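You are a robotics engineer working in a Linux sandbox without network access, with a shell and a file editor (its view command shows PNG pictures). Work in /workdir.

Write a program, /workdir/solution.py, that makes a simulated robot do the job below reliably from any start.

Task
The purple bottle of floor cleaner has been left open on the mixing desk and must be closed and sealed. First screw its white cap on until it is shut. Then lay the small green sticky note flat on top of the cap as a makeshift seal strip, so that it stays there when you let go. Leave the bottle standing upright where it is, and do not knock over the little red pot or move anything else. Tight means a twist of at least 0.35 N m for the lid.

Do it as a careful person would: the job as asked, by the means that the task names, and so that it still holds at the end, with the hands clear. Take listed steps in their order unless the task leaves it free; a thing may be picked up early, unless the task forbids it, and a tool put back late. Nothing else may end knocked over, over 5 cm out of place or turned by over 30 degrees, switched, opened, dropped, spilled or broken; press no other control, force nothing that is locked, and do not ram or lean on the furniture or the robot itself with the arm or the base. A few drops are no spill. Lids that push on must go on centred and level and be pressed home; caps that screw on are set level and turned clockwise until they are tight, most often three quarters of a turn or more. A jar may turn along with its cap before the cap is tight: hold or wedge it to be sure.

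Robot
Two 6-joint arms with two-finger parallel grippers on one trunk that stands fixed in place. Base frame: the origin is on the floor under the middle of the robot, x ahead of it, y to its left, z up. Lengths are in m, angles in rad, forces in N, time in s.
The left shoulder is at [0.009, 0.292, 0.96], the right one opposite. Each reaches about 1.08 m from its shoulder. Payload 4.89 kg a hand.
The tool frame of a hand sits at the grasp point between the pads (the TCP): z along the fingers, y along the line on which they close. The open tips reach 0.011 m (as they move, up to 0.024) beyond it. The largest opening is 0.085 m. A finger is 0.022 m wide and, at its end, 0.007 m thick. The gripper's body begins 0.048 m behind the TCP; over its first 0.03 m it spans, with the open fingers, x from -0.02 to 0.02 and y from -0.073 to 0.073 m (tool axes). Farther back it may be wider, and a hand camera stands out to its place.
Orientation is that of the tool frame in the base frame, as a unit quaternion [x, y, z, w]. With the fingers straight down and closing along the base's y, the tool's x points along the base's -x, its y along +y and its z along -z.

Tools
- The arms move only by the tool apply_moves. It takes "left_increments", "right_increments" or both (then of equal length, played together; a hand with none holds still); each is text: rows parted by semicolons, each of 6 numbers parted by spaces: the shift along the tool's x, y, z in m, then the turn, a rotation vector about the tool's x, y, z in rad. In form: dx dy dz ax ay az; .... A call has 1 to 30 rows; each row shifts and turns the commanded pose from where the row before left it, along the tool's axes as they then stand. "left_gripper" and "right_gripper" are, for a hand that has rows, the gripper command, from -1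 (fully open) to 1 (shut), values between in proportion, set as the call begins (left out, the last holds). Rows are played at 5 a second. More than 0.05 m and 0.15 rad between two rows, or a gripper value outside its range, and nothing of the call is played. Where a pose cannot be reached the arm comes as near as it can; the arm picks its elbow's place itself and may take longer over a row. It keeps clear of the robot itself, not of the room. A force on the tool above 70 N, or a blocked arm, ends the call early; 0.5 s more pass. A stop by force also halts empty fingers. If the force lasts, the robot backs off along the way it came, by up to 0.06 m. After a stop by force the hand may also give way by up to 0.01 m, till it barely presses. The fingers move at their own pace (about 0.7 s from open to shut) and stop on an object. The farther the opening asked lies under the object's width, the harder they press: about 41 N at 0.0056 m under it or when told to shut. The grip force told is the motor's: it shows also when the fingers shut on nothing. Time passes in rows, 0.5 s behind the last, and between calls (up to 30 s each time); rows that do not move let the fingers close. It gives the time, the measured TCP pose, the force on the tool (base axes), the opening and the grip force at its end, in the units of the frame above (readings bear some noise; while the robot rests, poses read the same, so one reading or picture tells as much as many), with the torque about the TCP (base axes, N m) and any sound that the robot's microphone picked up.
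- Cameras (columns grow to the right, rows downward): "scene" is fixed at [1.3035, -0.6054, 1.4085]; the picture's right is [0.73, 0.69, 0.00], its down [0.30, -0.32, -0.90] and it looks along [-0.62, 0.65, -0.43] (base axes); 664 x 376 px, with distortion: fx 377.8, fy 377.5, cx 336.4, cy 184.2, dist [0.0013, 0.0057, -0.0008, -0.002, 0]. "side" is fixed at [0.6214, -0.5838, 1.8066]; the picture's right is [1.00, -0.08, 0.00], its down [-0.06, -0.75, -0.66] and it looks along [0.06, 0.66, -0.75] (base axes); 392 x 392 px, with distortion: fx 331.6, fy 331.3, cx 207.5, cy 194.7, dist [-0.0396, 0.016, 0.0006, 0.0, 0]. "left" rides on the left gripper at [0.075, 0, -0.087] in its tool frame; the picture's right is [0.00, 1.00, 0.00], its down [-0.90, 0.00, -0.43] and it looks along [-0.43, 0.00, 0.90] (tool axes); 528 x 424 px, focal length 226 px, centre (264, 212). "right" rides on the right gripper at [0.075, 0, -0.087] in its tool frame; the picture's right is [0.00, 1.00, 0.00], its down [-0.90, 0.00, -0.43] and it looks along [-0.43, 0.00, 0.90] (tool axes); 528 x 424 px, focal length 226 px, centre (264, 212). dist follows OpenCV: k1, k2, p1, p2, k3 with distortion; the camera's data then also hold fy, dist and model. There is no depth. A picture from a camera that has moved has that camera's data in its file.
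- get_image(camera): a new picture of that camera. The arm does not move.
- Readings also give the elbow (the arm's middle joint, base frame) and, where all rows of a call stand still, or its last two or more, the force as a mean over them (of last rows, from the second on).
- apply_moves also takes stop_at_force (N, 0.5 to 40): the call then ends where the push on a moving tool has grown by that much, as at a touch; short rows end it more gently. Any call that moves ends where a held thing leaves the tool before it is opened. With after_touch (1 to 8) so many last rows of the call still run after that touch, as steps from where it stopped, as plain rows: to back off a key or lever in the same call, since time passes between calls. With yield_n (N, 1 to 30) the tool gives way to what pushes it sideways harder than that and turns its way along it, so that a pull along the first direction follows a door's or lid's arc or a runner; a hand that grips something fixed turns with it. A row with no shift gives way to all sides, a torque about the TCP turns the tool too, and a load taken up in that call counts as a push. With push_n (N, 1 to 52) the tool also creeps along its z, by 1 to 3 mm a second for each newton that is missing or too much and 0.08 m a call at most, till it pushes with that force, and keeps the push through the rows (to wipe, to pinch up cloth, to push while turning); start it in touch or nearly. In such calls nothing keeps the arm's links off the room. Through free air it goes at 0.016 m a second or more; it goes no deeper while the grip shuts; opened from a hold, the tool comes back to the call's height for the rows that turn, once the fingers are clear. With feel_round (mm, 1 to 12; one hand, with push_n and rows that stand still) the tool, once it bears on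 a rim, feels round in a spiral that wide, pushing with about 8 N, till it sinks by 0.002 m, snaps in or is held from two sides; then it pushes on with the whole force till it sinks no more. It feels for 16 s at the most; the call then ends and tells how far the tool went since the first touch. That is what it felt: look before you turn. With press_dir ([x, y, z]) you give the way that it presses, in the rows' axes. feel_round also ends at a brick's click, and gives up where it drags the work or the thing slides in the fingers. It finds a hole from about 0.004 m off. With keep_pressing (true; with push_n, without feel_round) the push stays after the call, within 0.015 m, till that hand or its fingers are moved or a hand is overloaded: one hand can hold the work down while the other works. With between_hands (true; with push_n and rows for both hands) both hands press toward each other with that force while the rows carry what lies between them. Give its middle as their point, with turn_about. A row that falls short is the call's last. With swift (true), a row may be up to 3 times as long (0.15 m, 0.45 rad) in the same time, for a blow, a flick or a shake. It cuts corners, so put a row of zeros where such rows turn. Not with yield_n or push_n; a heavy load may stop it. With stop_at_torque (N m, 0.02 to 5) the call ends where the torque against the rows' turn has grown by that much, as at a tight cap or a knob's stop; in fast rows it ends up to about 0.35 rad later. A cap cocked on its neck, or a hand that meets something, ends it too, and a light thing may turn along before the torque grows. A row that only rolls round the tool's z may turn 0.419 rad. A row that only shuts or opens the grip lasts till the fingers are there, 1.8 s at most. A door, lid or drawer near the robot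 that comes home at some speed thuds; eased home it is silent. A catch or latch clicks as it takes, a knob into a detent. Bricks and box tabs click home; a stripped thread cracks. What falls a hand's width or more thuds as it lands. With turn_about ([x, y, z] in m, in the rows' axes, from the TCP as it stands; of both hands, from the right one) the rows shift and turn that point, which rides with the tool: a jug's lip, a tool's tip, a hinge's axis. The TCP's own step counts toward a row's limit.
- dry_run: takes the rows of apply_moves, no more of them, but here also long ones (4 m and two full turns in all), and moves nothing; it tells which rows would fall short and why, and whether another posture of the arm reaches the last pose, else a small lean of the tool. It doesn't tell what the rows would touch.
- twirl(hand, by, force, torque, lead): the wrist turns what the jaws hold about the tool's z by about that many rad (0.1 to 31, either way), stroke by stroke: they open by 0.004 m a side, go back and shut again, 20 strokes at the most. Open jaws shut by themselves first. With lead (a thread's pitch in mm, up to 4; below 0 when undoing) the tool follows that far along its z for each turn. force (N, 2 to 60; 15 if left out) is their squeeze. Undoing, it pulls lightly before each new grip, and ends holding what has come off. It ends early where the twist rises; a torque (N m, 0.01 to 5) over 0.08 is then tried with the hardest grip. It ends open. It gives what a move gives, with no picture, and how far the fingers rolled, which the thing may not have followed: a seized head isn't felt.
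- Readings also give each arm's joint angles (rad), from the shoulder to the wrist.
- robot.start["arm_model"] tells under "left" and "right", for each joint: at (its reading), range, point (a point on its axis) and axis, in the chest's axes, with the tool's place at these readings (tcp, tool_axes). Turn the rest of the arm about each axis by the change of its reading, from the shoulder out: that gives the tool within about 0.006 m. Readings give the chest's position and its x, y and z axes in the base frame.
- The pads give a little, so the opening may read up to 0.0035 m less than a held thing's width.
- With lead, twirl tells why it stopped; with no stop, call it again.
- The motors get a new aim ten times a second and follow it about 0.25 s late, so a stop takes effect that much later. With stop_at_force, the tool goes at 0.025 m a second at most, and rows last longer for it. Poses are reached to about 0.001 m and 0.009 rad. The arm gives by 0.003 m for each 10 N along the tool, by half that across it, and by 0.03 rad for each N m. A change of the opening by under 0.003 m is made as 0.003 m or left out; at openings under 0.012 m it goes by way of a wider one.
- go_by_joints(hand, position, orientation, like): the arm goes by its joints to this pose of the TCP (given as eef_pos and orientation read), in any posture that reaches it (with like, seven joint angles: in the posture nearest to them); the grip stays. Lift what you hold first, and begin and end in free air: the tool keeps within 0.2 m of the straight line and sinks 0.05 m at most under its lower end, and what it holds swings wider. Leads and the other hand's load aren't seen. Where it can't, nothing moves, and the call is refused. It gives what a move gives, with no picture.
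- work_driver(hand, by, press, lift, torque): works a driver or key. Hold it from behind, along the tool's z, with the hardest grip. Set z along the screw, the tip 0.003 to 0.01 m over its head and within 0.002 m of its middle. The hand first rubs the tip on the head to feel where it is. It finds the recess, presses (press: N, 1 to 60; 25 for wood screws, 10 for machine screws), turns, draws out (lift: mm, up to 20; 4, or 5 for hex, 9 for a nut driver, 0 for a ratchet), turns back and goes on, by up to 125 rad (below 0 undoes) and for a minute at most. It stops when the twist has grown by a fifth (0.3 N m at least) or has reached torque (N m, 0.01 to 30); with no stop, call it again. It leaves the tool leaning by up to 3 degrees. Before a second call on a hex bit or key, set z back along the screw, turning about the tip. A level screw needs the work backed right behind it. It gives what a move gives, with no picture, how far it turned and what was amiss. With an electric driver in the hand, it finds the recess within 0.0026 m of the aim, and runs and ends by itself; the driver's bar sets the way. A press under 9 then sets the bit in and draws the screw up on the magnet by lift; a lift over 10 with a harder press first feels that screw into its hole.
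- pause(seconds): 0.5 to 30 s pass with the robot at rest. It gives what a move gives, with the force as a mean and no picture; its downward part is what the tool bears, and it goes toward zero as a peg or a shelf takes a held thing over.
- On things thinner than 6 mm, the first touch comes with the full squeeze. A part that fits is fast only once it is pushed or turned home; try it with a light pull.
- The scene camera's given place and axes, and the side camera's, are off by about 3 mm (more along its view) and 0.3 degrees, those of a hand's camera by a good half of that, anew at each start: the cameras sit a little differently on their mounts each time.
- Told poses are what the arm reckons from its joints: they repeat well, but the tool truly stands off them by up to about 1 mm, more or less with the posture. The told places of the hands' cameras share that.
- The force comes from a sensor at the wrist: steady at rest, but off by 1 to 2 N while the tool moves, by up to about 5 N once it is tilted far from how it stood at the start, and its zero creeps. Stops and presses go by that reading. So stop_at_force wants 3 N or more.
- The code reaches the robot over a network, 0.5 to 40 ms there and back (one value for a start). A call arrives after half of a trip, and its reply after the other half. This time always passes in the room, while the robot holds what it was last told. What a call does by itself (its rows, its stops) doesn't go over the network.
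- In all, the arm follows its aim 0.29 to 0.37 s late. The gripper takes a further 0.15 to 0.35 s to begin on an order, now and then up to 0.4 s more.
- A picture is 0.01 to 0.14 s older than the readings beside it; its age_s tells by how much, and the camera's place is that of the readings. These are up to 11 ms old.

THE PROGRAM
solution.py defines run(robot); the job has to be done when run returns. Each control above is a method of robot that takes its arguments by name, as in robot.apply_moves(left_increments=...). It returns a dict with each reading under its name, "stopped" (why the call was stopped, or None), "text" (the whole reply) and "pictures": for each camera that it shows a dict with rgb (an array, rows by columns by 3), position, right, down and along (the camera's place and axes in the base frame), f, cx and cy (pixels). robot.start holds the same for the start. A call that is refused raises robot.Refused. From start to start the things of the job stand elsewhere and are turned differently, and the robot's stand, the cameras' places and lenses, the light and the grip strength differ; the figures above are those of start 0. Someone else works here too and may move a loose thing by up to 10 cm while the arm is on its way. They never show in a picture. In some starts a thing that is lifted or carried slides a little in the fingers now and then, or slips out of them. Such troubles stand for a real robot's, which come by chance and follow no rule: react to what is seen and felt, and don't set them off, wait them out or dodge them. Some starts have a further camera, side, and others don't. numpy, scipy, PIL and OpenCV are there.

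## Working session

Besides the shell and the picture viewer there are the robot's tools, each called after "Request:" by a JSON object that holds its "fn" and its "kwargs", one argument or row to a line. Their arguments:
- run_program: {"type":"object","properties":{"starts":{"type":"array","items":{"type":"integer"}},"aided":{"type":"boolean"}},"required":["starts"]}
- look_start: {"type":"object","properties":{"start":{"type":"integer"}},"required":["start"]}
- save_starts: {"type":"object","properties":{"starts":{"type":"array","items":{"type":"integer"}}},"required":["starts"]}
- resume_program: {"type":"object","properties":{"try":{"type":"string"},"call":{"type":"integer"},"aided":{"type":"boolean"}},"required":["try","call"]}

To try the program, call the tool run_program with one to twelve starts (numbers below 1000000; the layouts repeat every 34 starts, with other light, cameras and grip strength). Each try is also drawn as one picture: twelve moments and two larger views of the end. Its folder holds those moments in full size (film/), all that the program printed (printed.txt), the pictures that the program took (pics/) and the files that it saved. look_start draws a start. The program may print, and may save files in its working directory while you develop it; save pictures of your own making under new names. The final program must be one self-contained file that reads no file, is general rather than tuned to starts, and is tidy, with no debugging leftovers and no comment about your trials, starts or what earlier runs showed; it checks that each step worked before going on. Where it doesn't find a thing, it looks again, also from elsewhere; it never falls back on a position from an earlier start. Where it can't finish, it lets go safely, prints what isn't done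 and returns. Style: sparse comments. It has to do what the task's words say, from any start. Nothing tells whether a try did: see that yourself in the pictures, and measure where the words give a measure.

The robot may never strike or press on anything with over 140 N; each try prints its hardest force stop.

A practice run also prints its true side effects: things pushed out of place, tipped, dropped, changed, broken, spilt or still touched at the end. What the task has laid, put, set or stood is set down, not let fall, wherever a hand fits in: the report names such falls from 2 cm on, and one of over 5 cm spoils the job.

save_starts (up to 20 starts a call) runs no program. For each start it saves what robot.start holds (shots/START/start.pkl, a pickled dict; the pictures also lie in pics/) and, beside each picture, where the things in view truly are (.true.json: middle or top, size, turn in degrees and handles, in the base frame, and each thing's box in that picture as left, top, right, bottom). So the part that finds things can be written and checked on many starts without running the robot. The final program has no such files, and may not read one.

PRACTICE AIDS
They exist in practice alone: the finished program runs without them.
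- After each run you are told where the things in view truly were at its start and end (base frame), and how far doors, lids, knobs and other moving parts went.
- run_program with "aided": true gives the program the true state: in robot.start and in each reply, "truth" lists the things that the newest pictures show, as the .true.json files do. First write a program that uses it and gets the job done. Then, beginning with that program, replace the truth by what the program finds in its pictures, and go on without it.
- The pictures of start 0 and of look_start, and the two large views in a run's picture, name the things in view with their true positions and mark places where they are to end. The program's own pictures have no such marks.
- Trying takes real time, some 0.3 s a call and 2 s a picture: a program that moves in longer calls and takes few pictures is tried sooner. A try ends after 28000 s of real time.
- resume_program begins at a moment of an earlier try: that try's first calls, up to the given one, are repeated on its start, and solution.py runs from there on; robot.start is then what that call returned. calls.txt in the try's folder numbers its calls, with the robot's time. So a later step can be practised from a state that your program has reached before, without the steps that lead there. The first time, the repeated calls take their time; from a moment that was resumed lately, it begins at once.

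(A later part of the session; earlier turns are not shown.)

```bash
cd /workdir && ls && wc -l src/*.py dev.py && cat src/1_head.py && cat src/2_vision.py
```

```text
__pycache__
arm.py
crop.py
dev.py
e1.py
e10.py
e2.py
e3.py
e4.py
e5.py
e6.py
e7.py
e8.py
e9.py
kin.py
logsheet.py
lv.py
mk.sh
mont.py
ov.py
pics
prof.py
reach.py
reach2.py
reach3.py
reach4.py
reach5.py
rem.py
rot.py
rs.sh
runs
sheet.py
shots
sm.py
solution.py
src
start0
t1.py
t2.py
t3.py
t4.py
t5.py
t6.py
tab.py
tplan.py
tv1.py
v
vis0.py
vis1.py
x1.py
zoom.py
   77 src/1_head.py
  194 src/2_vision.py
  177 src/3_arm.py
  523 src/4_job.py
   61 dev.py
 1032 total
"""Screws the cap onto the floor cleaner, then lays the sticky note on top of the cap.

The left hand steadies the bottle while the right one fetches the cap and screws it on.
The right hand then steadies the pot while the left one peels the note off, and pins
the note on the cap while the left one lets go.
"""
from collections import namedtuple
from contextlib import suppress

import cv2
import numpy as np
from scipy.spatial.transform import Rotation

UP = np.array([0.0, 0.0, 1.0])
rad = np.radians

CAP_RADIUS, CAP_HEIGHT = 0.02, 0.024
NECK_RADIUS, BOTTLE_RADIUS, BOTTLE_HEIGHT = 0.017, 0.05, 0.233
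NOTE_LENGTH, NOTE_WIDTH = 0.046, 0.03
POT_RADIUS, POT_HEIGHT = 0.0135, 0.05
FINGERTIP = 0.024
TIGHT, TIGHT_ENOUGH = 0.55, 0.43


class Setback(Exception):
    """A step did not work out."""


# Geometry

def unit(v):
    return np.asarray(v, float) / np.linalg.norm(v)


def level(heading):
    return np.array([np.cos(heading), np.sin(heading), 0.0])


def bearing(v):
    return np.arctan2(v[1], v[0])


def wrap(angle):
    return (angle + np.pi) % (2 * np.pi) - np.pi


def cross(a, b):
    return np.array([a[1] * b[2] - a[2] * b[1], a[2] * b[0] - a[0] * b[2], a[0] * b[1] - a[1] * b[0]])


def turn(axis, angle):
    x, y, z = axis
    k = np.array([[0, -z, y], [z, 0, -x], [-y, x, 0]])
    return np.eye(3) + np.sin(angle) * k + (1 - np.cos(angle)) * k @ k


def angle_about(axis, a, b):
    return np.arctan2(axis @ cross(a, b), a @ b - (a @ axis) * (b @ axis))


def aim(heading, dip, roll=0.0):
    """Tool axes for fingers along heading, dip below level. Unrolled, the camera is on top."""
    z = level(heading) * np.cos(dip) - UP * np.sin(dip)
    y = level(heading - np.pi / 2)
    return np.column_stack([cross(y, z), y, z]) @ turn(UP, roll)


def rings(*sections, n=48):
    around = np.array([level(a) for a in np.arange(n) * 2 * np.pi / n])
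    return np.vstack([around * radius + UP * height for radius, height in sections])


def grid(middle, span, step):
    axes = [m + np.arange(-round(s / step), round(s / step) + 1) * step for m, s in zip(middle, span)]
    return np.stack(np.meshgrid(*axes), -1).reshape(-1, 3).astype(np.float32)


# Vision

def white(r, g, b):
    return np.minimum(np.minimum(r, g), b) / 255


def purple(r, g, b):
    return np.clip((np.minimum(r, b) - g - 2) / 45, 0, 1)


def green(r, g, b):
    return np.clip((g - np.maximum(r, b) - 4) / 16, 0, 1)


# hull: corners of the shape; core: points inside it; halo: a radius that is outside it; yaws: turns to try.
Thing = namedtuple('Thing', 'name colour hull core halo yaws', defaults=([0.0],))
CAP = Thing('cap', white, rings((CAP_RADIUS, -0.0115), (0.0193, 0.0105), (0.0183, 0.012)),
            rings((0.014, -0.006), (0.014, 0.009), n=6), 0.031)
LYING_CAP = CAP._replace(hull=CAP.hull[:, ::-1] + UP * (CAP_RADIUS - CAP_HEIGHT / 2), yaws=rad(np.arange(0, 180, 15)))
NECK = Thing('bottle', purple, rings((NECK_RADIUS, -0.012), (NECK_RADIUS, 0.0)),
             rings((0.012, -0.004), (0.014, -0.025), (0.016, -0.06), n=6), 0.026)
NOTE = Thing('note', green, np.array([[x * NOTE_LENGTH / 2, y * NOTE_WIDTH / 2, 0] for x in (-1, 1) for y in (-1, 1)]),
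             rings((0.005, 0.0), (0.012, 0.0), n=6), 0.034, rad(np.arange(0, 180, 10)))


class View:
    def __init__(self, picture):
        self.rgb = np.asarray(picture['rgb'], np.float32)
        self.at = np.array(picture['position'])
        self.axes = np.array([picture[k] for k in ('right', 'down', 'along')])
        self.f = np.array([picture['f'], picture.get('fy', picture['f'])])
        self.centre = np.array([picture['cx'], picture['cy']]) - 0.5
        self.dist = picture.get('dist')
        self.maps = {}

    def depth(self, points):
        return np.maximum((points - self.at) @ self.axes[2], 1e-3)

    def project(self, points):
        xy = np.clip((points - self.at) @ self.axes[:2].T / self.depth(points)[..., None], -1.6, 1.6)
        if self.dist is not None:
            k1, k2, p1, p2, k3 = self.dist
            x, y = xy[..., 0], xy[..., 1]
            r2 = x * x + y * y
            bulge = np.maximum(1 + r2 * (k1 + r2 * (k2 + r2 * k3)), 0.7)
            xy = np.stack([x * bulge + 2 * p1 * x * y + p2 * (r2 + 2 * x * x),
                           y * bulge + 2 * p2 * x * y + p1 * (r2 + 2 * y * y)], -1)
        return xy * self.f + self.centre

    def sample(self, pixels, colour=None):
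        if colour and colour not in self.maps:
            self.maps[colour] = colour(*cv2.split(self.rgb))
        image = self.maps[colour] if colour else self.rgb
        parts = [cv2.remap(image, pixels[i:i + 30000].astype(np.float32), None, cv2.INTER_LINEAR)
                 for i in range(0, len(pixels), 30000)]
        return np.concatenate(parts)

    def inside(self, thing, places, points=slice(None)):
        return self.sample(self.project(places[:, None] + thing.core[points]), thing.colour)

    def contrast(self, thing, places):
        """How well the thing would stand out from its surroundings at each place."""
        inside = self.inside(thing, places)
        halo = rings((thing.halo, 0), n=16)[:, :2] * self.f / self.depth(places)[:, None, None]
        outside = self.sample(self.project(places)[:, None] + halo, thing.colour)
        return np.maximum(inside.mean(1) - outside.mean(1) - 0.5 * (inside.std(1) + outside.std(1)), 0)

    def hollow(self, centre, normal):
        """Whether this end of the cap shows a bright ring round a darker inside."""
        side = cross(normal, unit(self.at - centre))
        around = rings((1, 0), n=24)[:, :2] @ [unit(side), unit(cross(normal, side))]
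        radii = np.array([0.0145, 0.017, 0.018, 0.019])
        shade = self.sample(self.project(centre + radii[:, None, None] * around), white)
        return np.mean(shade[0] < 0.9 * shade[1:].max(0)) > 0.4

    def outline(self, thing, pose, n=80):
        """Points of the thing that lie on its outline, and the outward normals in the picture."""
        pixels = self.project(posed(thing.hull, pose))
        order = cv2.convexHull(pixels.astype(np.float32), returnPoints=False).ravel()
        order = np.r_[order, order[0]]
        sides = np.diff(pixels[order], axis=0)
        lengths = np.linalg.norm(sides, axis=1)
        run = np.r_[0, np.cumsum(lengths)]
        at = (np.arange(n) + 0.5) / n * run[-1]
        points = np.column_stack([np.interp(at, run, c) for c in thing.hull[order].T])
        side = np.searchsorted(run, at) - 1
        normals = sides[side, ::-1] * [1, -1] / lengths[side, None]
        if thing is NECK:
            upper = points[:, 2] > thing.hull[0, 2] + 1e-4
            points, normals = points[upper], normals[upper]
            if self.at[2] > pose[2] + 0.02:
                near = bearing(self.at - pose[:3]) + np.linspace(-1.1, 1.1, n // 4)
                arc = NECK_RADIUS * np.array([level(a) for a in near])
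                along = np.gradient(self.project(posed(arc, pose)), axis=0)
                points = np.vstack([points, arc])
                normals = np.vstack([normals, [unit([v[1], -v[0]]) for v in along]])
        return points, normals

    def edge(self, thing, pixels, normals):
        """At each pixel: the colour change, its strength as the thing's edge, and the rise in the thing's colour."""
        def at(shift, colour=None):
            return self.sample(pixels + normals * shift, colour)

        inner, outer = at(-1.2), at(1.2)
        change = np.linalg.norm(inner - outer, axis=2)
        behind = (at(-2, thing.colour) + at(-4.5, thing.colour)) / 2 - at(2.5, thing.colour)
        return change, change / (np.linalg.norm(inner + outer, axis=2) + 120) * np.clip(behind / 0.2, 0, 1), behind

    def support(self, thing, pose, shifts):
        """How well the outline lies on edges, for each shift of the pose."""
        points, normals = self.outline(thing, pose, 48)
        _, strength, rise = self.edge(thing, self.project(posed(points, pose) + shifts[:, None]), normals)
        return (np.tanh(strength / 0.15) * (0.5 + 0.5 * np.clip(rise / 0.6, 0, 1))).mean(1)

    def snap(self, thing, pixels, normals, reach):
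        """Offset and strength of the best edge along each normal."""
        offsets = np.arange(-reach, reach + 0.1, 0.25)
        change, strength, _ = self.edge(thing, pixels[:, None] + normals[:, None] * offsets[:, None], normals[:, None])
        best = np.argmax(strength * (1 - 0.6 * (offsets / reach) ** 2), axis=1)
        weights = (np.abs(offsets - offsets[best, None]) < 1.6) * change ** 4 + 1e-9
        return (weights * offsets).sum(1) / weights.sum(1), strength[np.arange(len(best)), best]


def posed(points, pose):
    return points @ turn(UP, pose[3]).T + pose[:3]


def search(views, thing, places, seen_by):
    """The place where the thing stands out best, and its contrast in each view."""
    places = places[sum(view.inside(thing, places, [6])[:, 0] > 0.3 for view in views) >= seen_by]
    if not len(places):
        return None, np.zeros(len(views))
    contrasts = np.array([view.contrast(thing, places) for view in views])
    scores = np.sqrt(contrasts).sum(0)
    best = np.argmax(scores)
    peak = (scores >= 0.97 * scores[best]) & (np.linalg.norm(places - places[best], axis=1) < 0.02)
    return places[peak].mean(0).astype(float), contrasts[:, best]


def spot(views, shapes, places):
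    """The thing's rough place if two views agree on it and one shows its outline, else None."""
    for _ in range(4):
        place, contrasts = search(views, shapes[0], places, 2)
        if np.sum(contrasts > 0.2) < 2:
            break
        if shapes[0] is NECK or any(recognise([views[i]], shapes, place, 0.01, 0.003)[2] > 0.7
                                    for i in np.flatnonzero(contrasts > 0.2)):
            return place
        places = places[np.linalg.norm((places - place)[:, :2], axis=1) > 0.025]
    return None


def layer(height, spread):
    return grid((0.75, 0, height), (0.5, 0.9, spread), 0.006)


def measure(views, thing, guess, span, height_sd):
    """Fits the outline near a guess; gives x, y, z, yaw and the share of the outline that lies on edges."""
    guess = np.r_[guess[:3], 0.0]
    shifts = grid(np.zeros(3), (span, span, 2 * height_sd), 0.002)
    for view in views:
        shifts = shifts[view.inside(thing, guess[:3] + shifts, slice(0, None, 2)).mean(1) > 0.2]
        if not len(shifts):
            return guess, 0.0
    poses = [guess + [0, 0, 0, yaw] for yaw in thing.yaws]
    scores = np.array([np.mean([view.support(thing, pose, shifts) for view in views], axis=0) for pose in poses])
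    scores -= 0.02 * ((shifts / [span / 2, span / 2, height_sd]) ** 2).sum(1)
    i, j = np.unravel_index(np.argmax(scores), scores.shape)
    pose = poses[i] + np.r_[shifts[j], 0]
    stiffness = np.diag(1 / np.array([0.02, 0.02, height_sd, 0.5]) ** 2)
    for reach in (4, 3, 3, 2.5, 2.5):
        lhs, rhs = stiffness.copy(), stiffness[2] * (guess[2] - pose[2])
        shares = []
        for view in views:
            points, normals = view.outline(thing, pose)
            pixels = view.project(posed(points, pose))
            offsets, strength = view.snap(thing, pixels, normals, reach)
            slopes = np.column_stack([((view.project(posed(points, pose + d)) - pixels) * normals).sum(1) / 1e-4
                                      for d in np.eye(4) * 1e-4])
            clear = np.clip(strength / 0.12, 0, 1)
            weights = clear / (1 + (3 * offsets / reach) ** 2) / 8
            lhs += slopes.T @ (slopes * weights[:, None])
            rhs += slopes.T @ (offsets * weights)
            shares.append(np.mean(clear * (np.abs(offsets) < 1.2)))
        pose += np.linalg.solve(lhs, rhs)
    return pose, min(shares)


def recognise(views, shapes, guess, span, height_sd):
    """The shape that fits best, the first one if in doubt, with its pose and share."""
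    fits = [(shape, *measure(views, shape, guess, span, height_sd)) for shape in shapes]
    return max(fits, key=lambda fit: fit[2] + 0.04 * (fit[0] is shapes[0]))
```

```bash
cd /workdir && cat src/3_arm.py && cat mk.sh rs.sh sm.py dev.py
```

```text
# Arms

class Chain:
    """Kinematics of one six-joint arm."""

    JOINTS = [0, 1, 3, 4, 5, 6]

    def __init__(self, start, side):
        model = start['arm_model'][side]
        chest, origin = np.array(start['chest axes']).T, np.array(start['chest position'])
        self.q0, self.limits = np.array(model['at'])[self.JOINTS], np.array(model['range'])[self.JOINTS]
        self.points = np.array(model['point'])[self.JOINTS] @ chest.T + origin
        self.axes = np.array([unit(chest @ a) for a in np.array(model['axis'])[self.JOINTS]])
        self.p0 = chest @ model['tcp'] + origin
        self.R0 = Rotation.from_matrix(chest @ np.array(model['tool_axes']).T).as_matrix()
        self.base, normal = self.points[0], self.axes[1]
        self.tool = (self.p0 - self.points[4]) @ self.R0[:, 2]
        wrist = self.p0 - self.tool * self.R0[:, 2]
        self.drop = (wrist - self.points[4]) @ self.axes[4]
        self.offset = (wrist - self.base) @ normal
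        self.upper, self.fore = (v - (v @ normal) * normal for v in np.diff(self.points[1:4], axis=0))

    def pose(self, q):
        R, t = np.eye(3), np.zeros(3)
        for axis, point, angle in zip(self.axes, self.points, q - self.q0):
            r = turn(axis, angle)
            R, t = R @ r, t + R @ (point - r @ point)
        return R @ self.p0 + t, R @ self.R0

    def solve(self, p, R, flipped):
        """Joint angles for a pose, or None if it is not comfortably within reach."""
        axes, z, z0 = self.axes, R[:, 2], self.R0[:, 2]
        wrist = p - self.tool * z - self.base
        span = np.hypot(*wrist[:2])
        if span < abs(self.offset) + 0.05:
            return None
        normal = level(bearing(wrist) + np.arccos(self.offset / span))
        fifth = cross(normal, z)
        if np.linalg.norm(fifth) < 0.2:
            return None
        fifth = unit(fifth) * np.sign(cross(axes[1], z0) @ axes[4]) * (-1 if flipped else 1)
        d = np.zeros(6)
        d[0] = angle_about(axes[0], axes[1], normal)
        frame = turn(axes[0], d[0])
        target = frame.T @ (wrist - self.drop * fifth)
        target -= (target @ axes[1]) * axes[1]
        a, b = np.linalg.norm(self.upper), np.linalg.norm(self.fore)
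        elbow = (target @ target - a * a - b * b) / (2 * a * b)
        if abs(elbow) > np.cos(0.2):
            return None
        d[2] = np.arccos(elbow) - angle_about(axes[1], self.upper, self.fore)
        d[1] = angle_about(axes[1], self.upper + turn(axes[1], d[2]) @ self.fore, target)
        frame = frame @ turn(axes[1], d[1] + d[2])
        for i, before, after in ((3, axes[4], fifth), (4, z0, z), (5, self.R0[:, 0], R[:, 0])):
            d[i] = angle_about(axes[i], before, frame.T @ after)
            frame = frame @ turn(axes[i], d[i])
        middle = self.limits.mean(1)
        q = wrap(self.q0 + d - middle) + middle
        return q if np.all((q > self.limits[:, 0] + 0.04) & (q < self.limits[:, 1] - 0.04)) else None


class Grasp(namedtuple('Grasp', 'point ahead heading dip roll flipped', defaults=(0.0, False))):
    """A hand pose that has a point on its axis, so far ahead of the TCP."""

    # Spheres round the hand: x, y, z in tool axes and radius.
    HAND = np.array([[0, s * y, z, r] for s in (-1, 1) for y, z, r in
                     ((0.024, 0.01, 0.012), (0.032, -0.025, 0.016), (0.048, -0.065, 0.02))]
                    + [[x, 0, -0.11, 0.03] for x in (-0.06, 0.06)]
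                    + [[0, 0, z, r] for z, r in ((-0.11, 0.045), (-0.17, 0.045), (-0.25, 0.065))])

    def pose(self, back=0.0, up=0.0):
        R = aim(self.heading, self.dip, self.roll)
        return self.point - self.ahead * R[:, 2] - back * level(self.heading) + up * UP, R

    def clearance(self, axis, radius):
        """Room between the hand, on its way in, and an upright cylinder."""
        centres = np.array([p + self.HAND[:, :3] @ R.T for p, R in map(self.pose, (0, 0.04, 0.08, 0.12))])
        return np.min(np.linalg.norm((centres - axis)[..., :2], axis=2) - self.HAND[:, 3]) - radius


class Arm:
    def __init__(self, robot, side):
        self.robot, self.side, self.other = robot, side, None
        self.chain = Chain(robot.start, side)
        self.read(robot.start)
        self.home = self.goal = self.p, self.R

    def read(self, reply):
        def value(name):
            return np.array(reply[f'{self.side}_{name}'])

        self.p, self.R = value('eef_pos'), Rotation.from_quat(value('orientation')).as_matrix()
        self.force = value('mean force' if f'{self.side}_mean force' in reply else 'ft_force')
        self.torque, self.gap, self.grip = value('ft_torque'), float(value('finger_gap')), value('gripper_force')
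        self.q = value('joint angles')[Chain.JOINTS]
        self.flipped = self.q[4] * self.chain.q0[4] < 0

    def update(self, reply):
        for arm in (self, self.other):
            arm.read(reply)
            arm.goal = arm.p, arm.R

    def play(self, poses, gap=None, may_stop=False, **options):
        """Follows the poses; tells whether it got to the last one."""
        if gap is not None:
            options[f'{self.side}_gripper'] = float(np.clip(1 - gap / 0.0425, -1, 1))
        while poses:
            batch = [self.goal] + poses[:30]
            rows = [np.r_[R.T @ (p1 - p), Rotation.from_matrix(R.T @ R1).as_rotvec()]
                    for (p, R), (p1, R1) in zip(batch, batch[1:])]
            options[f'{self.side}_increments'] = '; '.join(' '.join(f'{v:.6f}' for v in row) for row in rows)
            reply = self.robot.apply_moves(**options)
            self.update(reply)
            trouble = reply['stopped'] or next((key for key in reply if 'out of reach' in key), None)
            if trouble and f'({self.other.side} hand): the held thing left' in trouble:
                poses = poses[np.argmin([np.abs(p - self.p).sum() + np.abs(R - self.R).sum() for p, R in batch[1:]]):]
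                continue
            if trouble and not may_stop:
                raise Setback(f'the {self.side} hand {trouble}')
            if trouble:
                return False
            if 'push_n' not in options:
                self.goal = batch[-1]
            poses = poses[30:]
        return True

    def line(self, p, R=None, step=0.04, rest=0, **options):
        p0, R0 = self.goal
        spin = Rotation.from_matrix(R0.T @ (R0 if R is None else R)).as_rotvec()
        n = int(np.ceil(max(1, np.linalg.norm(p - p0) / step, np.linalg.norm(spin) / 0.12)))
        poses = [(p0 + (p - p0) * t, R0 @ Rotation.from_rotvec(spin * t).as_matrix()) for t in np.arange(1, n + 1) / n]
        return self.play(poses + poses[-1:] * rest, **options)

    def shift(self, by, **options):
        return self.line(self.goal[0] + by, **options)

    def wait(self, rows=2, **options):
        return self.play([self.goal] * rows, **options)

    def jaws(self, gap):
        self.wait(1, gap=gap, may_stop=True)

    def press(self, newtons, rows, **options):
        self.wait(rows, push_n=newtons, press_dir=(-self.goal[1][2]).tolist(), may_stop=True, **options)

    def travel(self, p, R, flipped=False, **options):
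        """Goes through free air, joint by joint."""
        q = self.chain.solve(p, R, flipped)
        if q is None:
            raise Setback(f'the {self.side} hand cannot reach its place')
        if flipped != self.flipped:
            self.update(self.robot.go_by_joints(hand=self.side, position=p.tolist(), like=np.insert(q, 2, 0).tolist(),
                                                orientation=Rotation.from_matrix(R).as_quat().tolist()))
        else:
            n = int(np.abs(q - self.q).sum() / 0.04) + 2
            poses = [self.goal]
            for pose in map(self.chain.pose, np.linspace(self.q, q, n)):
                p0, R0 = poses[-1]
                if np.linalg.norm(pose[0] - p0) > 0.03 or Rotation.from_matrix(R0.T @ pose[1]).magnitude() > 0.1:
                    poses.append(pose)
            self.play(poses[1:])
        self.line(p, R, **options)

    def reaches(self, grasp, *standoffs):
        """Whether the grasp and these standoffs from it lie within one sweep of the wrist."""
        joints = [self.chain.solve(*grasp.pose(*s), grasp.flipped) for s in ((0, 0),) + standoffs]
        return all(q is not None for q in joints) and np.ptp([q[5] for q in joints]) < 2

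    def look(self):
        return View(self.robot.get_image(camera=self.side)['pictures'][self.side])

    def look_from(self, p, R, **options):
        self.line(p, R, rest=2, **options)
        self.goal = self.p, self.R
        return self.look()


#!/bin/sh
cd /workdir; cat src/[1-4]_*.py > solution.py; [ "$1" = dev ] && cat dev.py >> solution.py; python -m py_compile solution.py
#!/bin/sh
# usage: rs.sh folder step call 'python code using j'
cd /workdir; ./mk.sh dev
cat >> solution.py <<X

def _run(robot):
    j = _resume(robot, '$1', ('$2', $3)); _N[0] += $3
    L, A = j.left, j.right
    def show(tag, cam='scene'):
        robot.get_image(camera=cam); _note('##', tag, [(n, t['centre'], t['yaw'], t['tilt']) for n, t in _TRUTH.items() if n in ('lid', 'sticky note', 'earplug pot')], 'gaps %.1f %.1f' % (L.gap * 1000, A.gap * 1000), L.force, A.force)
    def after(obj, name, cam='scene'):
        f = getattr(obj, name)
        def g(*a, **k): r = f(*a, **k); show(name, cam); return r
        setattr(obj, name, g)
    try:
        exec("""$4""", {**globals(), **locals()})
    except Setback as e: print('Setback', e)
X
import sys,re,glob
for d in sorted(glob.glob(f'runs/{sys.argv[1]}_*'),key=lambda d:int(d.split('start')[1])):
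    L=open(d+'/dev.txt').read().split('\n'); T='\n'.join(L)
    b=re.findall(r' b(-?\d+)\.0',T); tw=re.findall(r'\d+:-?\d\.\d\d',T)
    print(d[5:],'byaw',b[:1],b[3:4],b[-1:],'tw',' '.join(tw[-4:]),'| fixed',re.findall(r'fixed (\[.*\])',T),'Lgap',re.findall(r'lay_note.*Lgap (\S+)',T))
    for l in L:
        if re.search(r'!!|held thing|heard|> (lay_cap|tip_cap|flick)|None',l) and 'Setback: the right hand stopped in' not in l and 'is tight' not in l: print('     ',re.sub(r'the commanded pose.*|stopped in |Lgap.*','',l.strip())[:120])


# ---- development hooks
import pickle, time
np.set_printoptions(precision=1, suppress=True, linewidth=200)
_LOG, _TRUTH, _OUT, _STATE, _N = [], {}, open('dev.txt', 'w'), [], [0, 0.0]
_NAMES = {'cap': ('lid', 0), 'lying': ('lid', -0.008), 'bottle': ('cleaner bottle', 0.109), 'note': ('sticky note', 0)}
def _note(*a, **k):
    import builtins; builtins.print(*a, **k, file=_OUT, flush=True)
def print(*a):
    import builtins; builtins.print(*a); _note('!!', _N[0], *a)
class _Proxy:
    def __init__(s, robot):
        s._r = robot; s.start = robot.start; s.Refused = robot.Refused; s._keep(robot.start)
    def _keep(s, r):
        for t in r.get('truth') or []: _TRUTH[t['name']] = t
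        _N[1] = r.get('time_s', _N[1]); return r
    def __getattr__(s, k):
        f = getattr(s._r, k)
        def g(**kw):
            _N[0] += 1; r = s._keep(f(**kw))
            if r.get('stopped'): _note('      stop', _N[0], r['stopped'][:90])
            if r.get('heard'): _note('      heard', _N[0], r['heard'])
            return r
        return g
def _true(thing):
    n, dz = _NAMES[thing.name]; t = _TRUTH.get(n)
    return t and (np.array(t['centre']) + UP * dz, t['yaw'], t['tilt'])
_vi = View.__init__
def _vinit(s, p): _vi(s, p); s.pic = p
View.__init__ = _vinit
_measure, _spot = measure, spot
def measure(views, thing, guess, *a):
    pose, share = _measure(views, thing, guess, *a); t = _true(thing)
    if len(_N) > 2: return pose, share
    if thing is LYING_CAP: thing = thing._replace(name='lying'); _note(f'      lying q{share:.2f} yaw {np.degrees(pose[3]):.0f}', end='')
    u = level(bearing(views[-1].axes[2])); M = np.array([u, cross(UP, u), UP]); b = _TRUTH.get('cleaner bottle')
    _note(f'   {len(_LOG)} c{_N[0]} {thing.name}{len(views)} q{share:.2f}', (f'err {M @ (pose[:3] - t[0]) * 1000} tilt {t[2]}' + (f' yaw {np.degrees(wrap(2 * (pose[3] - rad(t[1])))) / 2:.0f}' if thing.name == 'note' else f' y{t[1]:.0f} b{b and b["yaw"]}')) if t else (pose[:3] * 1000).round(1))
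    _LOG.append(('measure', [v.pic for v in views], thing.name, np.array(guess), a, t, pose, share)); return pose, share
def spot(views, shapes, places):
    _N.append(1); p = _spot(views, shapes, places); _N.pop(); thing = shapes[0]; t = _true(thing)
    _note(f'   {len(_LOG)} c{_N[0]} spot {thing.name}{len(views)}', None if p is None else (p - t[0]) * 1000 if t else p * 1000)
    _LOG.append(('spot', [v.pic for v in views], thing.name, places.mean(0), None, t, p)); return p
def _wrap(name):
    f = getattr(Job, name)
    def g(j, *a):
        _note(f'> {name} c{_N[0]} t{_N[1]:.0f}', 'Lgap %.1f Rgap %.1f' % (j.left.gap * 1000, j.right.gap * 1000), 'FL', j.left.force, 'FR', j.right.force)
        _STATE.append((name, _N[0], {k: (tuple(v) if isinstance(v, Grasp) else v) for k, v in vars(j).items() if k not in ('robot', 'left', 'right') and not callable(v)}))
        return f(j, *a)
    setattr(Job, name, g)
for _k in ('hold_bottle put_cap_on find_cap lay_cap_over tip_cap pinch_note seat_cap screw_cap clamp_bottle leave_cap release_bottle take_note peel_note flick_note lay_note pin_note').split(): _wrap(_k)
def _resume(robot, folder, step):
    st = pickle.load(open(f'/workdir/runs/{folder}/state.pkl', 'rb')); now = robot.pause(seconds=0.5)
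    robot.start = st['start']; j = Job(robot); j.left.update(now)
    for k, v in [e for e in st['steps'] if e[:2] == step][0][2].items(): setattr(j, k, Grasp(*v) if isinstance(v, tuple) else v)
    return j
_run = run
def run(robot):
    try: _run(_Proxy(robot))
    finally:
        pickle.dump(_LOG, open('log.pkl', 'wb')); pickle.dump({'start': dict(robot.start), 'steps': _STATE}, open('state.pkl', 'wb'))
```

```bash
cd /workdir && sed -n 1,420p src/4_job.py
```

```text
# The job

Sighting = namedtuple('Sighting', 'shape pose grasp view')


class Job:
    def __init__(self, robot):
        self.robot = robot
        self.left, self.right = Arm(robot, 'left'), Arm(robot, 'right')
        self.left.other, self.right.other = self.right, self.left
        self.fixed_cameras = [name for name in robot.start['pictures'] if name not in ('left', 'right')]
        self.rim = self.cap = self.note = None
        self.hold = self.cap_rest = self.steady = self.pinch = None
        self.misses = 0
        self.undone = ['the cap is not on the bottle', 'the cap is not tight', 'the note is not on the cap']

    @property
    def ceiling(self):
        return self.rim[2] + 0.14

    def run(self):
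        self.survey()
        self.retry(self.hold_bottle, self.release_bottle)
        self.retry(self.put_cap_on, self.set_cap_aside, tries=10)
        self.undone.pop(0)
        self.retry(self.screw_cap, self.leave_cap, tries=2)
        self.undone.pop(0)
        self.leave_cap()
        self.release_bottle()
        self.retry(self.move_note, self.leave_note)
        self.undone.pop(0)

    def retry(self, step, back_out, tries=4):
        for left in reversed(range(tries)):
            try:
                return step()
            except (Setback, self.robot.Refused) as trouble:
                print(f'Setback: {trouble}')
                self.attempt(back_out)
                if not left:
                    raise

    def attempt(self, step):
        with suppress(Setback, self.robot.Refused):
            step()

    def give_up(self):
        if self.hold:
            for step in (self.put_note_back, self.leave_cap, self.release_bottle):
                self.attempt(step)

    # Finding things

    def survey(self):
        views = [View(picture) for picture in self.robot.start['pictures'].values()]
        room = grid((0.75, 0, 1.05), (0.5, 0.9, 0.25), 0.01)
        hint = search(views, NECK, room, 2)[0]
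        for swing, dip in ((0, 55), (-35, 50), (35, 50), (0, 80)):
            for arm in (self.left, self.right):
                base = arm.chain.base
                heading = rad(swing) + bearing((arm.home[0] if hint is None else hint) - base)
                if arm.chain.solve(arm.home[0], aim(heading, rad(dip), np.pi), False) is not None:
                    arm.travel(arm.home[0], aim(heading, rad(dip), np.pi), rest=2)
                    views.append(arm.look())
            self.rim = spot(views, [NECK], room)
            if self.rim is not None:
                self.note = spot(views, [NOTE], layer(self.rim[2] - BOTTLE_HEIGHT + POT_HEIGHT + 0.015, 0.036))
            if self.rim is not None and self.note is not None:
                desk = self.note[2] - POT_HEIGHT
                self.rim[2] = desk + BOTTLE_HEIGHT
                self.cap = spot(views, [CAP, LYING_CAP], layer(desk + CAP_HEIGHT / 2, 0.006))
                if self.cap is not None:
                    return
        missing = [t.name for t, at in ((NECK, self.rim), (CAP, self.cap), (NOTE, self.note)) if at is None]
        raise Setback(f'cannot find the {" or the ".join(missing)}')

    def find_again(self, arm, shapes, last):
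        """Searches the whole desk, with the fixed cameras and from several places above it."""
        views = [View(self.robot.get_image(camera=name)['pictures'][name]) for name in self.fixed_cameras]
        self.rise(arm)
        p, R = arm.goal
        aside = cross(UP, level(bearing(R[:, 2])))
        for offset in (0, -0.1, 0.1):
            place = p + offset * aside + UP * abs(offset) / 2
            if arm.chain.solve(place, R, arm.flipped) is not None:
                arm.travel(place, R, arm.flipped, rest=2)
                views.append(arm.look())
                found = spot(views, shapes, layer(last[2], 0.024 if shapes[0] is NECK else 0.006))
                if found is not None:
                    return np.r_[found[:2], last[2:]]
        raise Setback(f'cannot find the {shapes[0].name}')

    def close_in(self, arm, shapes, pose, plan, far, near, gap, height_sd):
        """Brings a hand to a standoff from a thing, measuring it from two places on the way."""
        above = True
        for _ in range(5):
            grasp = plan(pose)
            if above:
                self.rise(arm)
                arm.travel(*grasp.pose(far[0], self.ceiling - grasp.point[2]), grasp.flipped, gap=gap)
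            views = [arm.look_from(*grasp.pose(*far))]
            _, seen, share = recognise(views, shapes, pose, 0.05, height_sd)
            if share < 0.55:
                pose, above = self.find_again(arm, shapes, pose), True
                continue
            above = np.linalg.norm(seen[:3] - pose[:3]) > 0.03 or abs(wrap(plan(seen).heading - grasp.heading)) > 0.12
            grasp, pose = grasp._replace(point=plan(seen).point), seen
            if above:
                continue
            views.append(arm.look_from(*grasp.pose(*near)))
            shape, seen, share = recognise(views, shapes, pose, 0.025, height_sd)
            if share > 0.5:
                return Sighting(shape, seen, grasp._replace(point=plan(seen).point), views[-1])
        raise Setback(f'cannot get a clear look at the {shapes[0].name}')

    def rise(self, arm, back=0.0):
        """Draws the hand back and takes it up above the bottle, flattening it if it is steep."""
        away = -level(bearing(arm.R[:, 2]))
        if back:
            arm.shift(away * back + UP * back / 5, step=0.025)
        if arm.p[2] < self.ceiling - 0.02:
            R = turn(cross(UP, away), max(np.arcsin(-arm.R[2, 2]) - rad(30), 0)) @ arm.R
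            inward = level(bearing(arm.chain.base - arm.p))
            places = [np.r_[arm.p[:2], self.ceiling] + 0.03 * away + d * inward for d in (0, 0.03, 0.06, 0.1)]
            arm.line(next((p for p in places if arm.chain.solve(p, R, arm.flipped) is not None), places[-1]), R)

    def choose(self, arm, grasps, merit, *standoffs):
        for grasp in sorted(grasps, key=merit, reverse=True):
            if arm.reaches(grasp, *standoffs):
                return grasp
        raise Setback(f'the {arm.side} hand cannot reach its place')

    # The bottle

    def hold_bottle(self):
        left = self.left

        def plan(pose):
            self.rim = pose[:3]
            return Grasp(self.rim - UP * 0.036, 0.004, bearing(self.rim - left.chain.base) - rad(8), rad(17), np.pi)

        self.hold = self.close_in(left, [NECK], self.rim, plan, (0.145, 0.17), (0.075, 0.04), 0.085, 0.005).grasp
        left.line(*self.hold.pose(0.048, 0.015))
        left.line(*self.hold.pose(), step=0.01, stop_at_force=5)
        for gap in np.arange(0.073, 0.04, -0.0031):
            left.jaws(gap)
            _note('      close %.1f %.1f %.1f' % (gap * 1000, left.gap * 1000, left.grip), left.force)
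            if left.grip > 8:
                left.jaws(left.gap)
                return left.press(7, 8, keep_pressing=True)
        raise Setback('the left hand missed the bottle')

    def clamp_bottle(self):
        """A hard grip slowly turns the oval bottle, so it is kept for the last stroke."""
        self.left.jaws(0)
        self.left.press(20, 8, keep_pressing=True)

    def release_bottle(self):
        left = self.left
        if left.p[2] < self.rim[2]:
            left.shift(UP * 0.008, gap=0.085, may_stop=True)
            left.jaws(0.085)
            self.rise(left, 0.09)

    # The cap

    def cap_grasp(self, centre, heading):
        return Grasp(centre + UP * 0.0075, 0.008, heading, rad(28))

    def turning_range(self, lift=0.002):
        """The right hand's headings at the start and the end of a clockwise stroke."""
        centre, headings = self.rim + UP * 0.009, []
        for heading in self.hold.heading + rad(np.arange(65, 118)):
            if self.right.reaches(self.cap_grasp(centre, heading), (0, lift), (0.11, 0.03)):
                headings.append(heading)
            elif len(headings) > 6:
                break
            else:
                headings = []
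        if len(headings) < 3:
            raise Setback('the right hand cannot reach the neck')
        return headings[-1], headings[-45:][0]

    def sight_neck(self):
        right, start = self.right, self.turning_range(0.035)[0]

        def plan(pose):
            return self.cap_grasp(pose[:3], start)

        self.rim = self.close_in(right, [NECK], self.rim, plan, (0.11, 0.005), (0.045, 0.03), 0.065, 0.004).pose[:3]
        self.rise(right, 0.03)

    def put_cap_on(self):
        right = self.right
        self.sight_neck()
        held_at, start = self.left.p, self.turning_range(0.035)[0]
        grasp = self.find_cap(start)
        in_hand = self.pick_cap(grasp)
        right.line(*grasp.pose(0.03, self.rim[2] + 0.05 - self.cap[2]))
        rim = self.rim + (self.left.p - held_at) * [1, 1, 0]
        right.travel(*self.cap_grasp(rim, start).pose(0, 0.04), rest=2)
        seen, share = measure([right.look()], CAP, right.p + right.R @ in_hand, 0.012, 0.002)
        if share < 0.35 or not self.holds_cap():
            raise Setback('the cap is not properly in the hand')
        self.seat_cap(rim, seen[:3] - right.p)

    def room_for(self, grasp):
        return min(grasp.clearance(self.rim, BOTTLE_RADIUS), 0.05) + min(grasp.clearance(self.note, NOTE_LENGTH / 2), 0.02)

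    def find_cap(self, heading):
        """A grasp on the cap, which is first stood the right way up if it has tumbled."""
        def plan(pose):
            self.cap = pose[:3]
            grasps = [self.cap_grasp(self.cap, h) for h in heading + rad(np.arange(-120, 60, 3))]
            return self.choose(self.right, grasps, lambda g: self.room_for(g) - 0.01 * abs(g.heading - heading),
                               (-0.005, 0), (0.12, 0.08), (0.12, 0.36), (0.03, 0.27))

        for _ in range(6):
            seen = self.close_in(self.right, [CAP, LYING_CAP], self.cap, plan, (0.115, 0.08), (0.045, 0.024), 0.065, 0.005)
            if seen.shape is LYING_CAP:
                self.tip_cap(seen)
            elif seen.view.hollow(self.cap + UP * CAP_HEIGHT / 2, UP):
                self.lay_cap_over(seen.grasp)
            else:
                return seen.grasp
        raise Setback('the cap does not stand the right way up')

    def pick_cap(self, grasp):
        """Lifts the cap and tells where its middle is in the tool frame."""
        right = self.right
        right.line(*grasp.pose(), step=0.01, stop_at_force=6)
        right.jaws(0)
        self.cap_rest = grasp
        if not self.holds_cap():
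            raise Setback('the right hand missed the cap')
        in_hand = right.R.T @ (self.cap - right.p)
        right.shift(UP * 0.04, step=0.02)
        return in_hand

    def lay_cap_over(self, grasp):
        """Half a roll of the dipped hand takes an upturned cap onto its side."""
        right = self.right
        self.pick_cap(grasp)
        inward = level(bearing(self.note[:3] - self.cap))
        grasps = [Grasp(self.cap + UP * 0.01 + shift * inward, 0.008, h, rad(52), np.pi)
                  for h in grasp.heading + rad(np.arange(-90, 91, 10)) for shift in (0, 0.03, 0.06, 0.09)]
        down = self.choose(right, grasps, lambda g: self.room_for(g) - 0.01 * abs(g.heading - grasp.heading)
                           - 0.1 * np.linalg.norm(g.point - self.cap), (0, -0.008), (0, 0.08), (0.08, 0.12))
        right.line(*grasp.pose(0, 0.08))
        right.travel(*down.pose(0, 0.08))
        self.cap_rest = down
        right.line(*down.pose(0, 0.012), step=0.02)
        right.line(*down.pose(0, -0.008), step=0.003, stop_at_force=4, may_stop=True)
        right.jaws(0.055)
        self.cap = np.r_[down.point[:2], self.cap[2]]
        right.line(*down.pose(0.04, 0.06), step=0.02)

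    def tip_cap(self, seen):
        """Draws a fingertip over a lying cap, so that it tips onto its open end."""
        right, axis = self.right, level(seen.pose[3])
        middle = self.cap + UP * (CAP_RADIUS - CAP_HEIGHT / 2)
        facing = axis * np.sign(axis @ (seen.view.at - middle))
        stroke = facing if seen.view.hollow(middle + facing * CAP_HEIGHT / 2, facing) else -facing
        grasps = [Grasp(middle + UP * 0.015 + 0.008 * level(h), FINGERTIP, h, rad(dip))
                  for h in seen.grasp.heading + rad(np.arange(-90, 91, 10)) for dip in (40, 45, 50)]
        finger = self.choose(right, grasps, lambda g: self.room_for(g) + 0.02 * g.dip
                             - 0.005 * abs(g.heading - seen.grasp.heading), (-0.04, 0), (0.04, 0), (0, 0.06))
        p, R = finger.pose()
        right.shift(UP * 0.04, gap=0)
        right.travel(p - 0.036 * stroke + UP * 0.04, R)
        right.line(p - 0.036 * stroke, step=0.008, stop_at_force=5)
        def dbg():
            right.look(); t = _TRUTH['lid']; _note('   tip', (right.p + FINGERTIP * R[:, 2] - middle) @ np.array([stroke, cross(UP, stroke), UP]).T * 1000, 'cap', (t['centre'] - middle) @ np.array([stroke, cross(UP, stroke), UP]).T * 1000, t['tilt'], right.force)
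        dbg()
        right.line(p - 0.02 * stroke, step=0.004); dbg()
        for k in range(1, 6):
            right.line(p - 0.02 * stroke + (0.034 * stroke + UP * 0.01) * k / 5, step=0.003, stop_at_force=8, may_stop=True); dbg()
        self.cap = self.cap + 0.032 * stroke
        right.shift(UP * 0.05)

    def holds_cap(self):
        return abs(self.right.gap - 2 * CAP_RADIUS) < 0.006

    def seat_cap(self, rim, offset):
        right = self.right
        for spiral in (5, 9):
            right.line(rim + UP * 0.035 - offset, step=0.02, rest=2)
            right.shift(-UP * 0.032, step=0.003, stop_at_force=5, may_stop=True)
            if (right.p + offset - rim)[2] > 0.013:
                right.press(10, 3, feel_round=spiral)
            if (right.p + offset - rim)[2] < 0.016 and self.holds_cap():
                right.jaws(0.055)
                self.cap = right.p + offset
                return self.sight_cap(rim + UP * 0.009)
            right.shift(UP * 0.012, step=0.01)
        raise Setback('the cap does not go onto the neck')

    def sight_cap(self, guess):
        seen, share = measure([self.right.look()], CAP, guess, 0.012, 0.0015)
        if share < 0.45 or abs(seen[2] - guess[2]) > 0.006:
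            raise Setback('the cap is not seen on the neck')
        self.cap = seen[:3]

    def set_cap_aside(self):
        right = self.right
        if self.holds_cap():
            right.shift(UP * 0.03)
            if right.p[2] > self.rim[2]:
                right.travel(*self.cap_rest.pose(0.03, right.p[2] - self.cap_rest.point[2]))
            right.line(*self.cap_rest.pose(0, 0.02))
            right.line(*self.cap_rest.pose(0, -0.005), step=0.005, stop_at_force=4, may_stop=True)
        self.leave_cap()

    def leave_cap(self):
        self.right.jaws(0.06)
        self.rise(self.right, 0.08)

    def screw_cap(self):
        right, (start, end) = self.right, self.turning_range()
        turned, twist, firm, clamped = 0.0, 0.0, 0, False

        def sweep(a, b, sink=0.0, n=3):
            poses = [self.cap_grasp(self.cap, h).pose(0, -sink) for h in np.linspace(a, b, n + 1)[1:]]
            return right.play(poses + poses[-1:] * 2, may_stop=True)

        def load():
            return np.r_[right.force, right.torque]

        if right.p[2] > self.cap[2] + 0.05:
            right.travel(*self.cap_grasp(self.cap, start).pose(0.08, 0.05))
            right.line(*self.cap_grasp(self.cap, start).pose(0.06, 0.015))
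        right.line(*self.cap_grasp(self.cap, start).pose(), step=0.02, rest=2)
        idle_start = load()
        sweep(start, end, n=8)
        # The open hand may brush the other one at the end of the stroke.
        while np.linalg.norm(right.force - idle_start[:3]) > 3.5 and start - end > rad(9):
            end += rad(3)
            right.line(*self.cap_grasp(self.cap, end).pose(), rest=2)
        while turned < rad(560):
            idle_end = load()
            right.line(*self.cap_grasp(self.cap, end).pose())
            sweep(end, start, n=int((start - end) / 0.11) + 1)
            self.sight_cap(np.r_[self.cap[:2], self.rim[2] + 0.009 - 0.0007 * turned])
            right.line(*self.cap_grasp(self.cap, start).pose(), rest=2)
            idle_start = load()
            right.jaws(0)
            if not self.holds_cap():
                raise Setback('the right hand missed the cap')
            heading = start
            while heading > end + 1e-3:
                if not clamped and (twist > 0.13 or turned > rad(215)):
                    self.clamp_bottle()
                    clamped = True
                step = min(heading - end, rad(10 if twist < 0.13 else 4))
                sweep(heading, heading - step, 0.002)
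                heading, turned = heading - step, turned + step
                felt = load() - idle_start - (idle_end - idle_start) * (start - heading) / (start - end)
                twist = max((felt[3:] + cross(right.p - self.cap, felt[:3]))[2], twist - 0.05); _note(f"{np.degrees(turned):.0f}:{twist:.2f}", end=" ")
                firm = firm + 1 if twist > TIGHT_ENOUGH else 0
                if twist > TIGHT or firm > 3:
                    if turned < rad(150):
                        raise Setback('the cap jams before it is down')
                    return
            right.jaws(0.055)
            right.line(*self.cap_grasp(self.cap, end).pose(), rest=2)
        raise Setback('the cap does not get tight')

    # The note

    def pinch_heading(self, pose):
        natural = bearing(pose[:3] - self.left.chain.base) - rad(20)
        return natural + wrap(2 * (pose[3] - natural)) / 2

    def plan_pinch(self, pose):
        self.note, heading = pose, self.pinch_heading(pose)
        point = pose[:3] - 0.0155 * level(heading) + UP * 0.0015
        if self.steady:
            heading = min(heading, self.steady.heading - rad(72))
        return Grasp(point, FINGERTIP, heading, rad(21), -np.pi / 2, True)

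    def plan_steady(self, pose):
        self.note, across = pose, self.pinch_heading(pose) + np.pi / 2
        point = pose[:3] - UP * (POT_HEIGHT - 0.0135)
        grasps = [Grasp(point + 0.006 * level(h), 0.022, h, rad(24)) for h in across + rad(np.arange(-30, 33, 3))]
        return self.choose(self.right, grasps, lambda g: min(g.clearance(self.rim, BOTTLE_RADIUS), 0.015)
                           - 0.005 * abs(g.heading - across), (0.1, 0.09), (0.1, 0.36))

    def move_note(self):
        if not self.pinch:
            self.take_note()
        self.lay_note()

    def take_note(self):
        left, self.steady = self.left, None
        for arm in (self.right, left):
            if not arm.flipped:
                arm.travel(*arm.home)
        if len(self.note) < 4:
            self.note = np.r_[self.note, bearing(self.note - left.chain.base) - rad(20)]
        self.close_in(left, [NOTE], self.note, self.plan_pinch, (0.07, 0.13), (0.05, 0.07), 0.019, 0.004)
        if self.plan_steady(self.note).clearance(self.rim, BOTTLE_RADIUS) > 0:
            self.peel_note()
        else:
            self.flick_note()

    def pinch_note(self, plan):
        left = self.left
        views = [left.look_from(*plan(self.note).pose(*standoff)) for standoff in ((0.06, 0.11), (0.035, 0.04))]
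        seen, share = measure(views, NOTE, self.note, 0.012, 0.003)
        if share < 0.5:
            raise Setback('cannot get a clear look at the note')
        ray = unit(seen[:3] - views[-1].at)
        if self.steady:
            # The right fingers centre the pot, which tells the note's distance better than the camera can.
            across = self.right.R[:, 1]
            seen[:3] += ray * np.clip((self.right.p - seen[:3]) @ across / (ray @ across), -0.007, 0.007)
            _note('      fixed', (seen[:3] - (_true(NOTE) or [0])[0]) * 1000)
        seen[:3] += ray * 0.002 * self.misses
        pinch = plan(seen)
        left.line(*pinch.pose(0.02))
```

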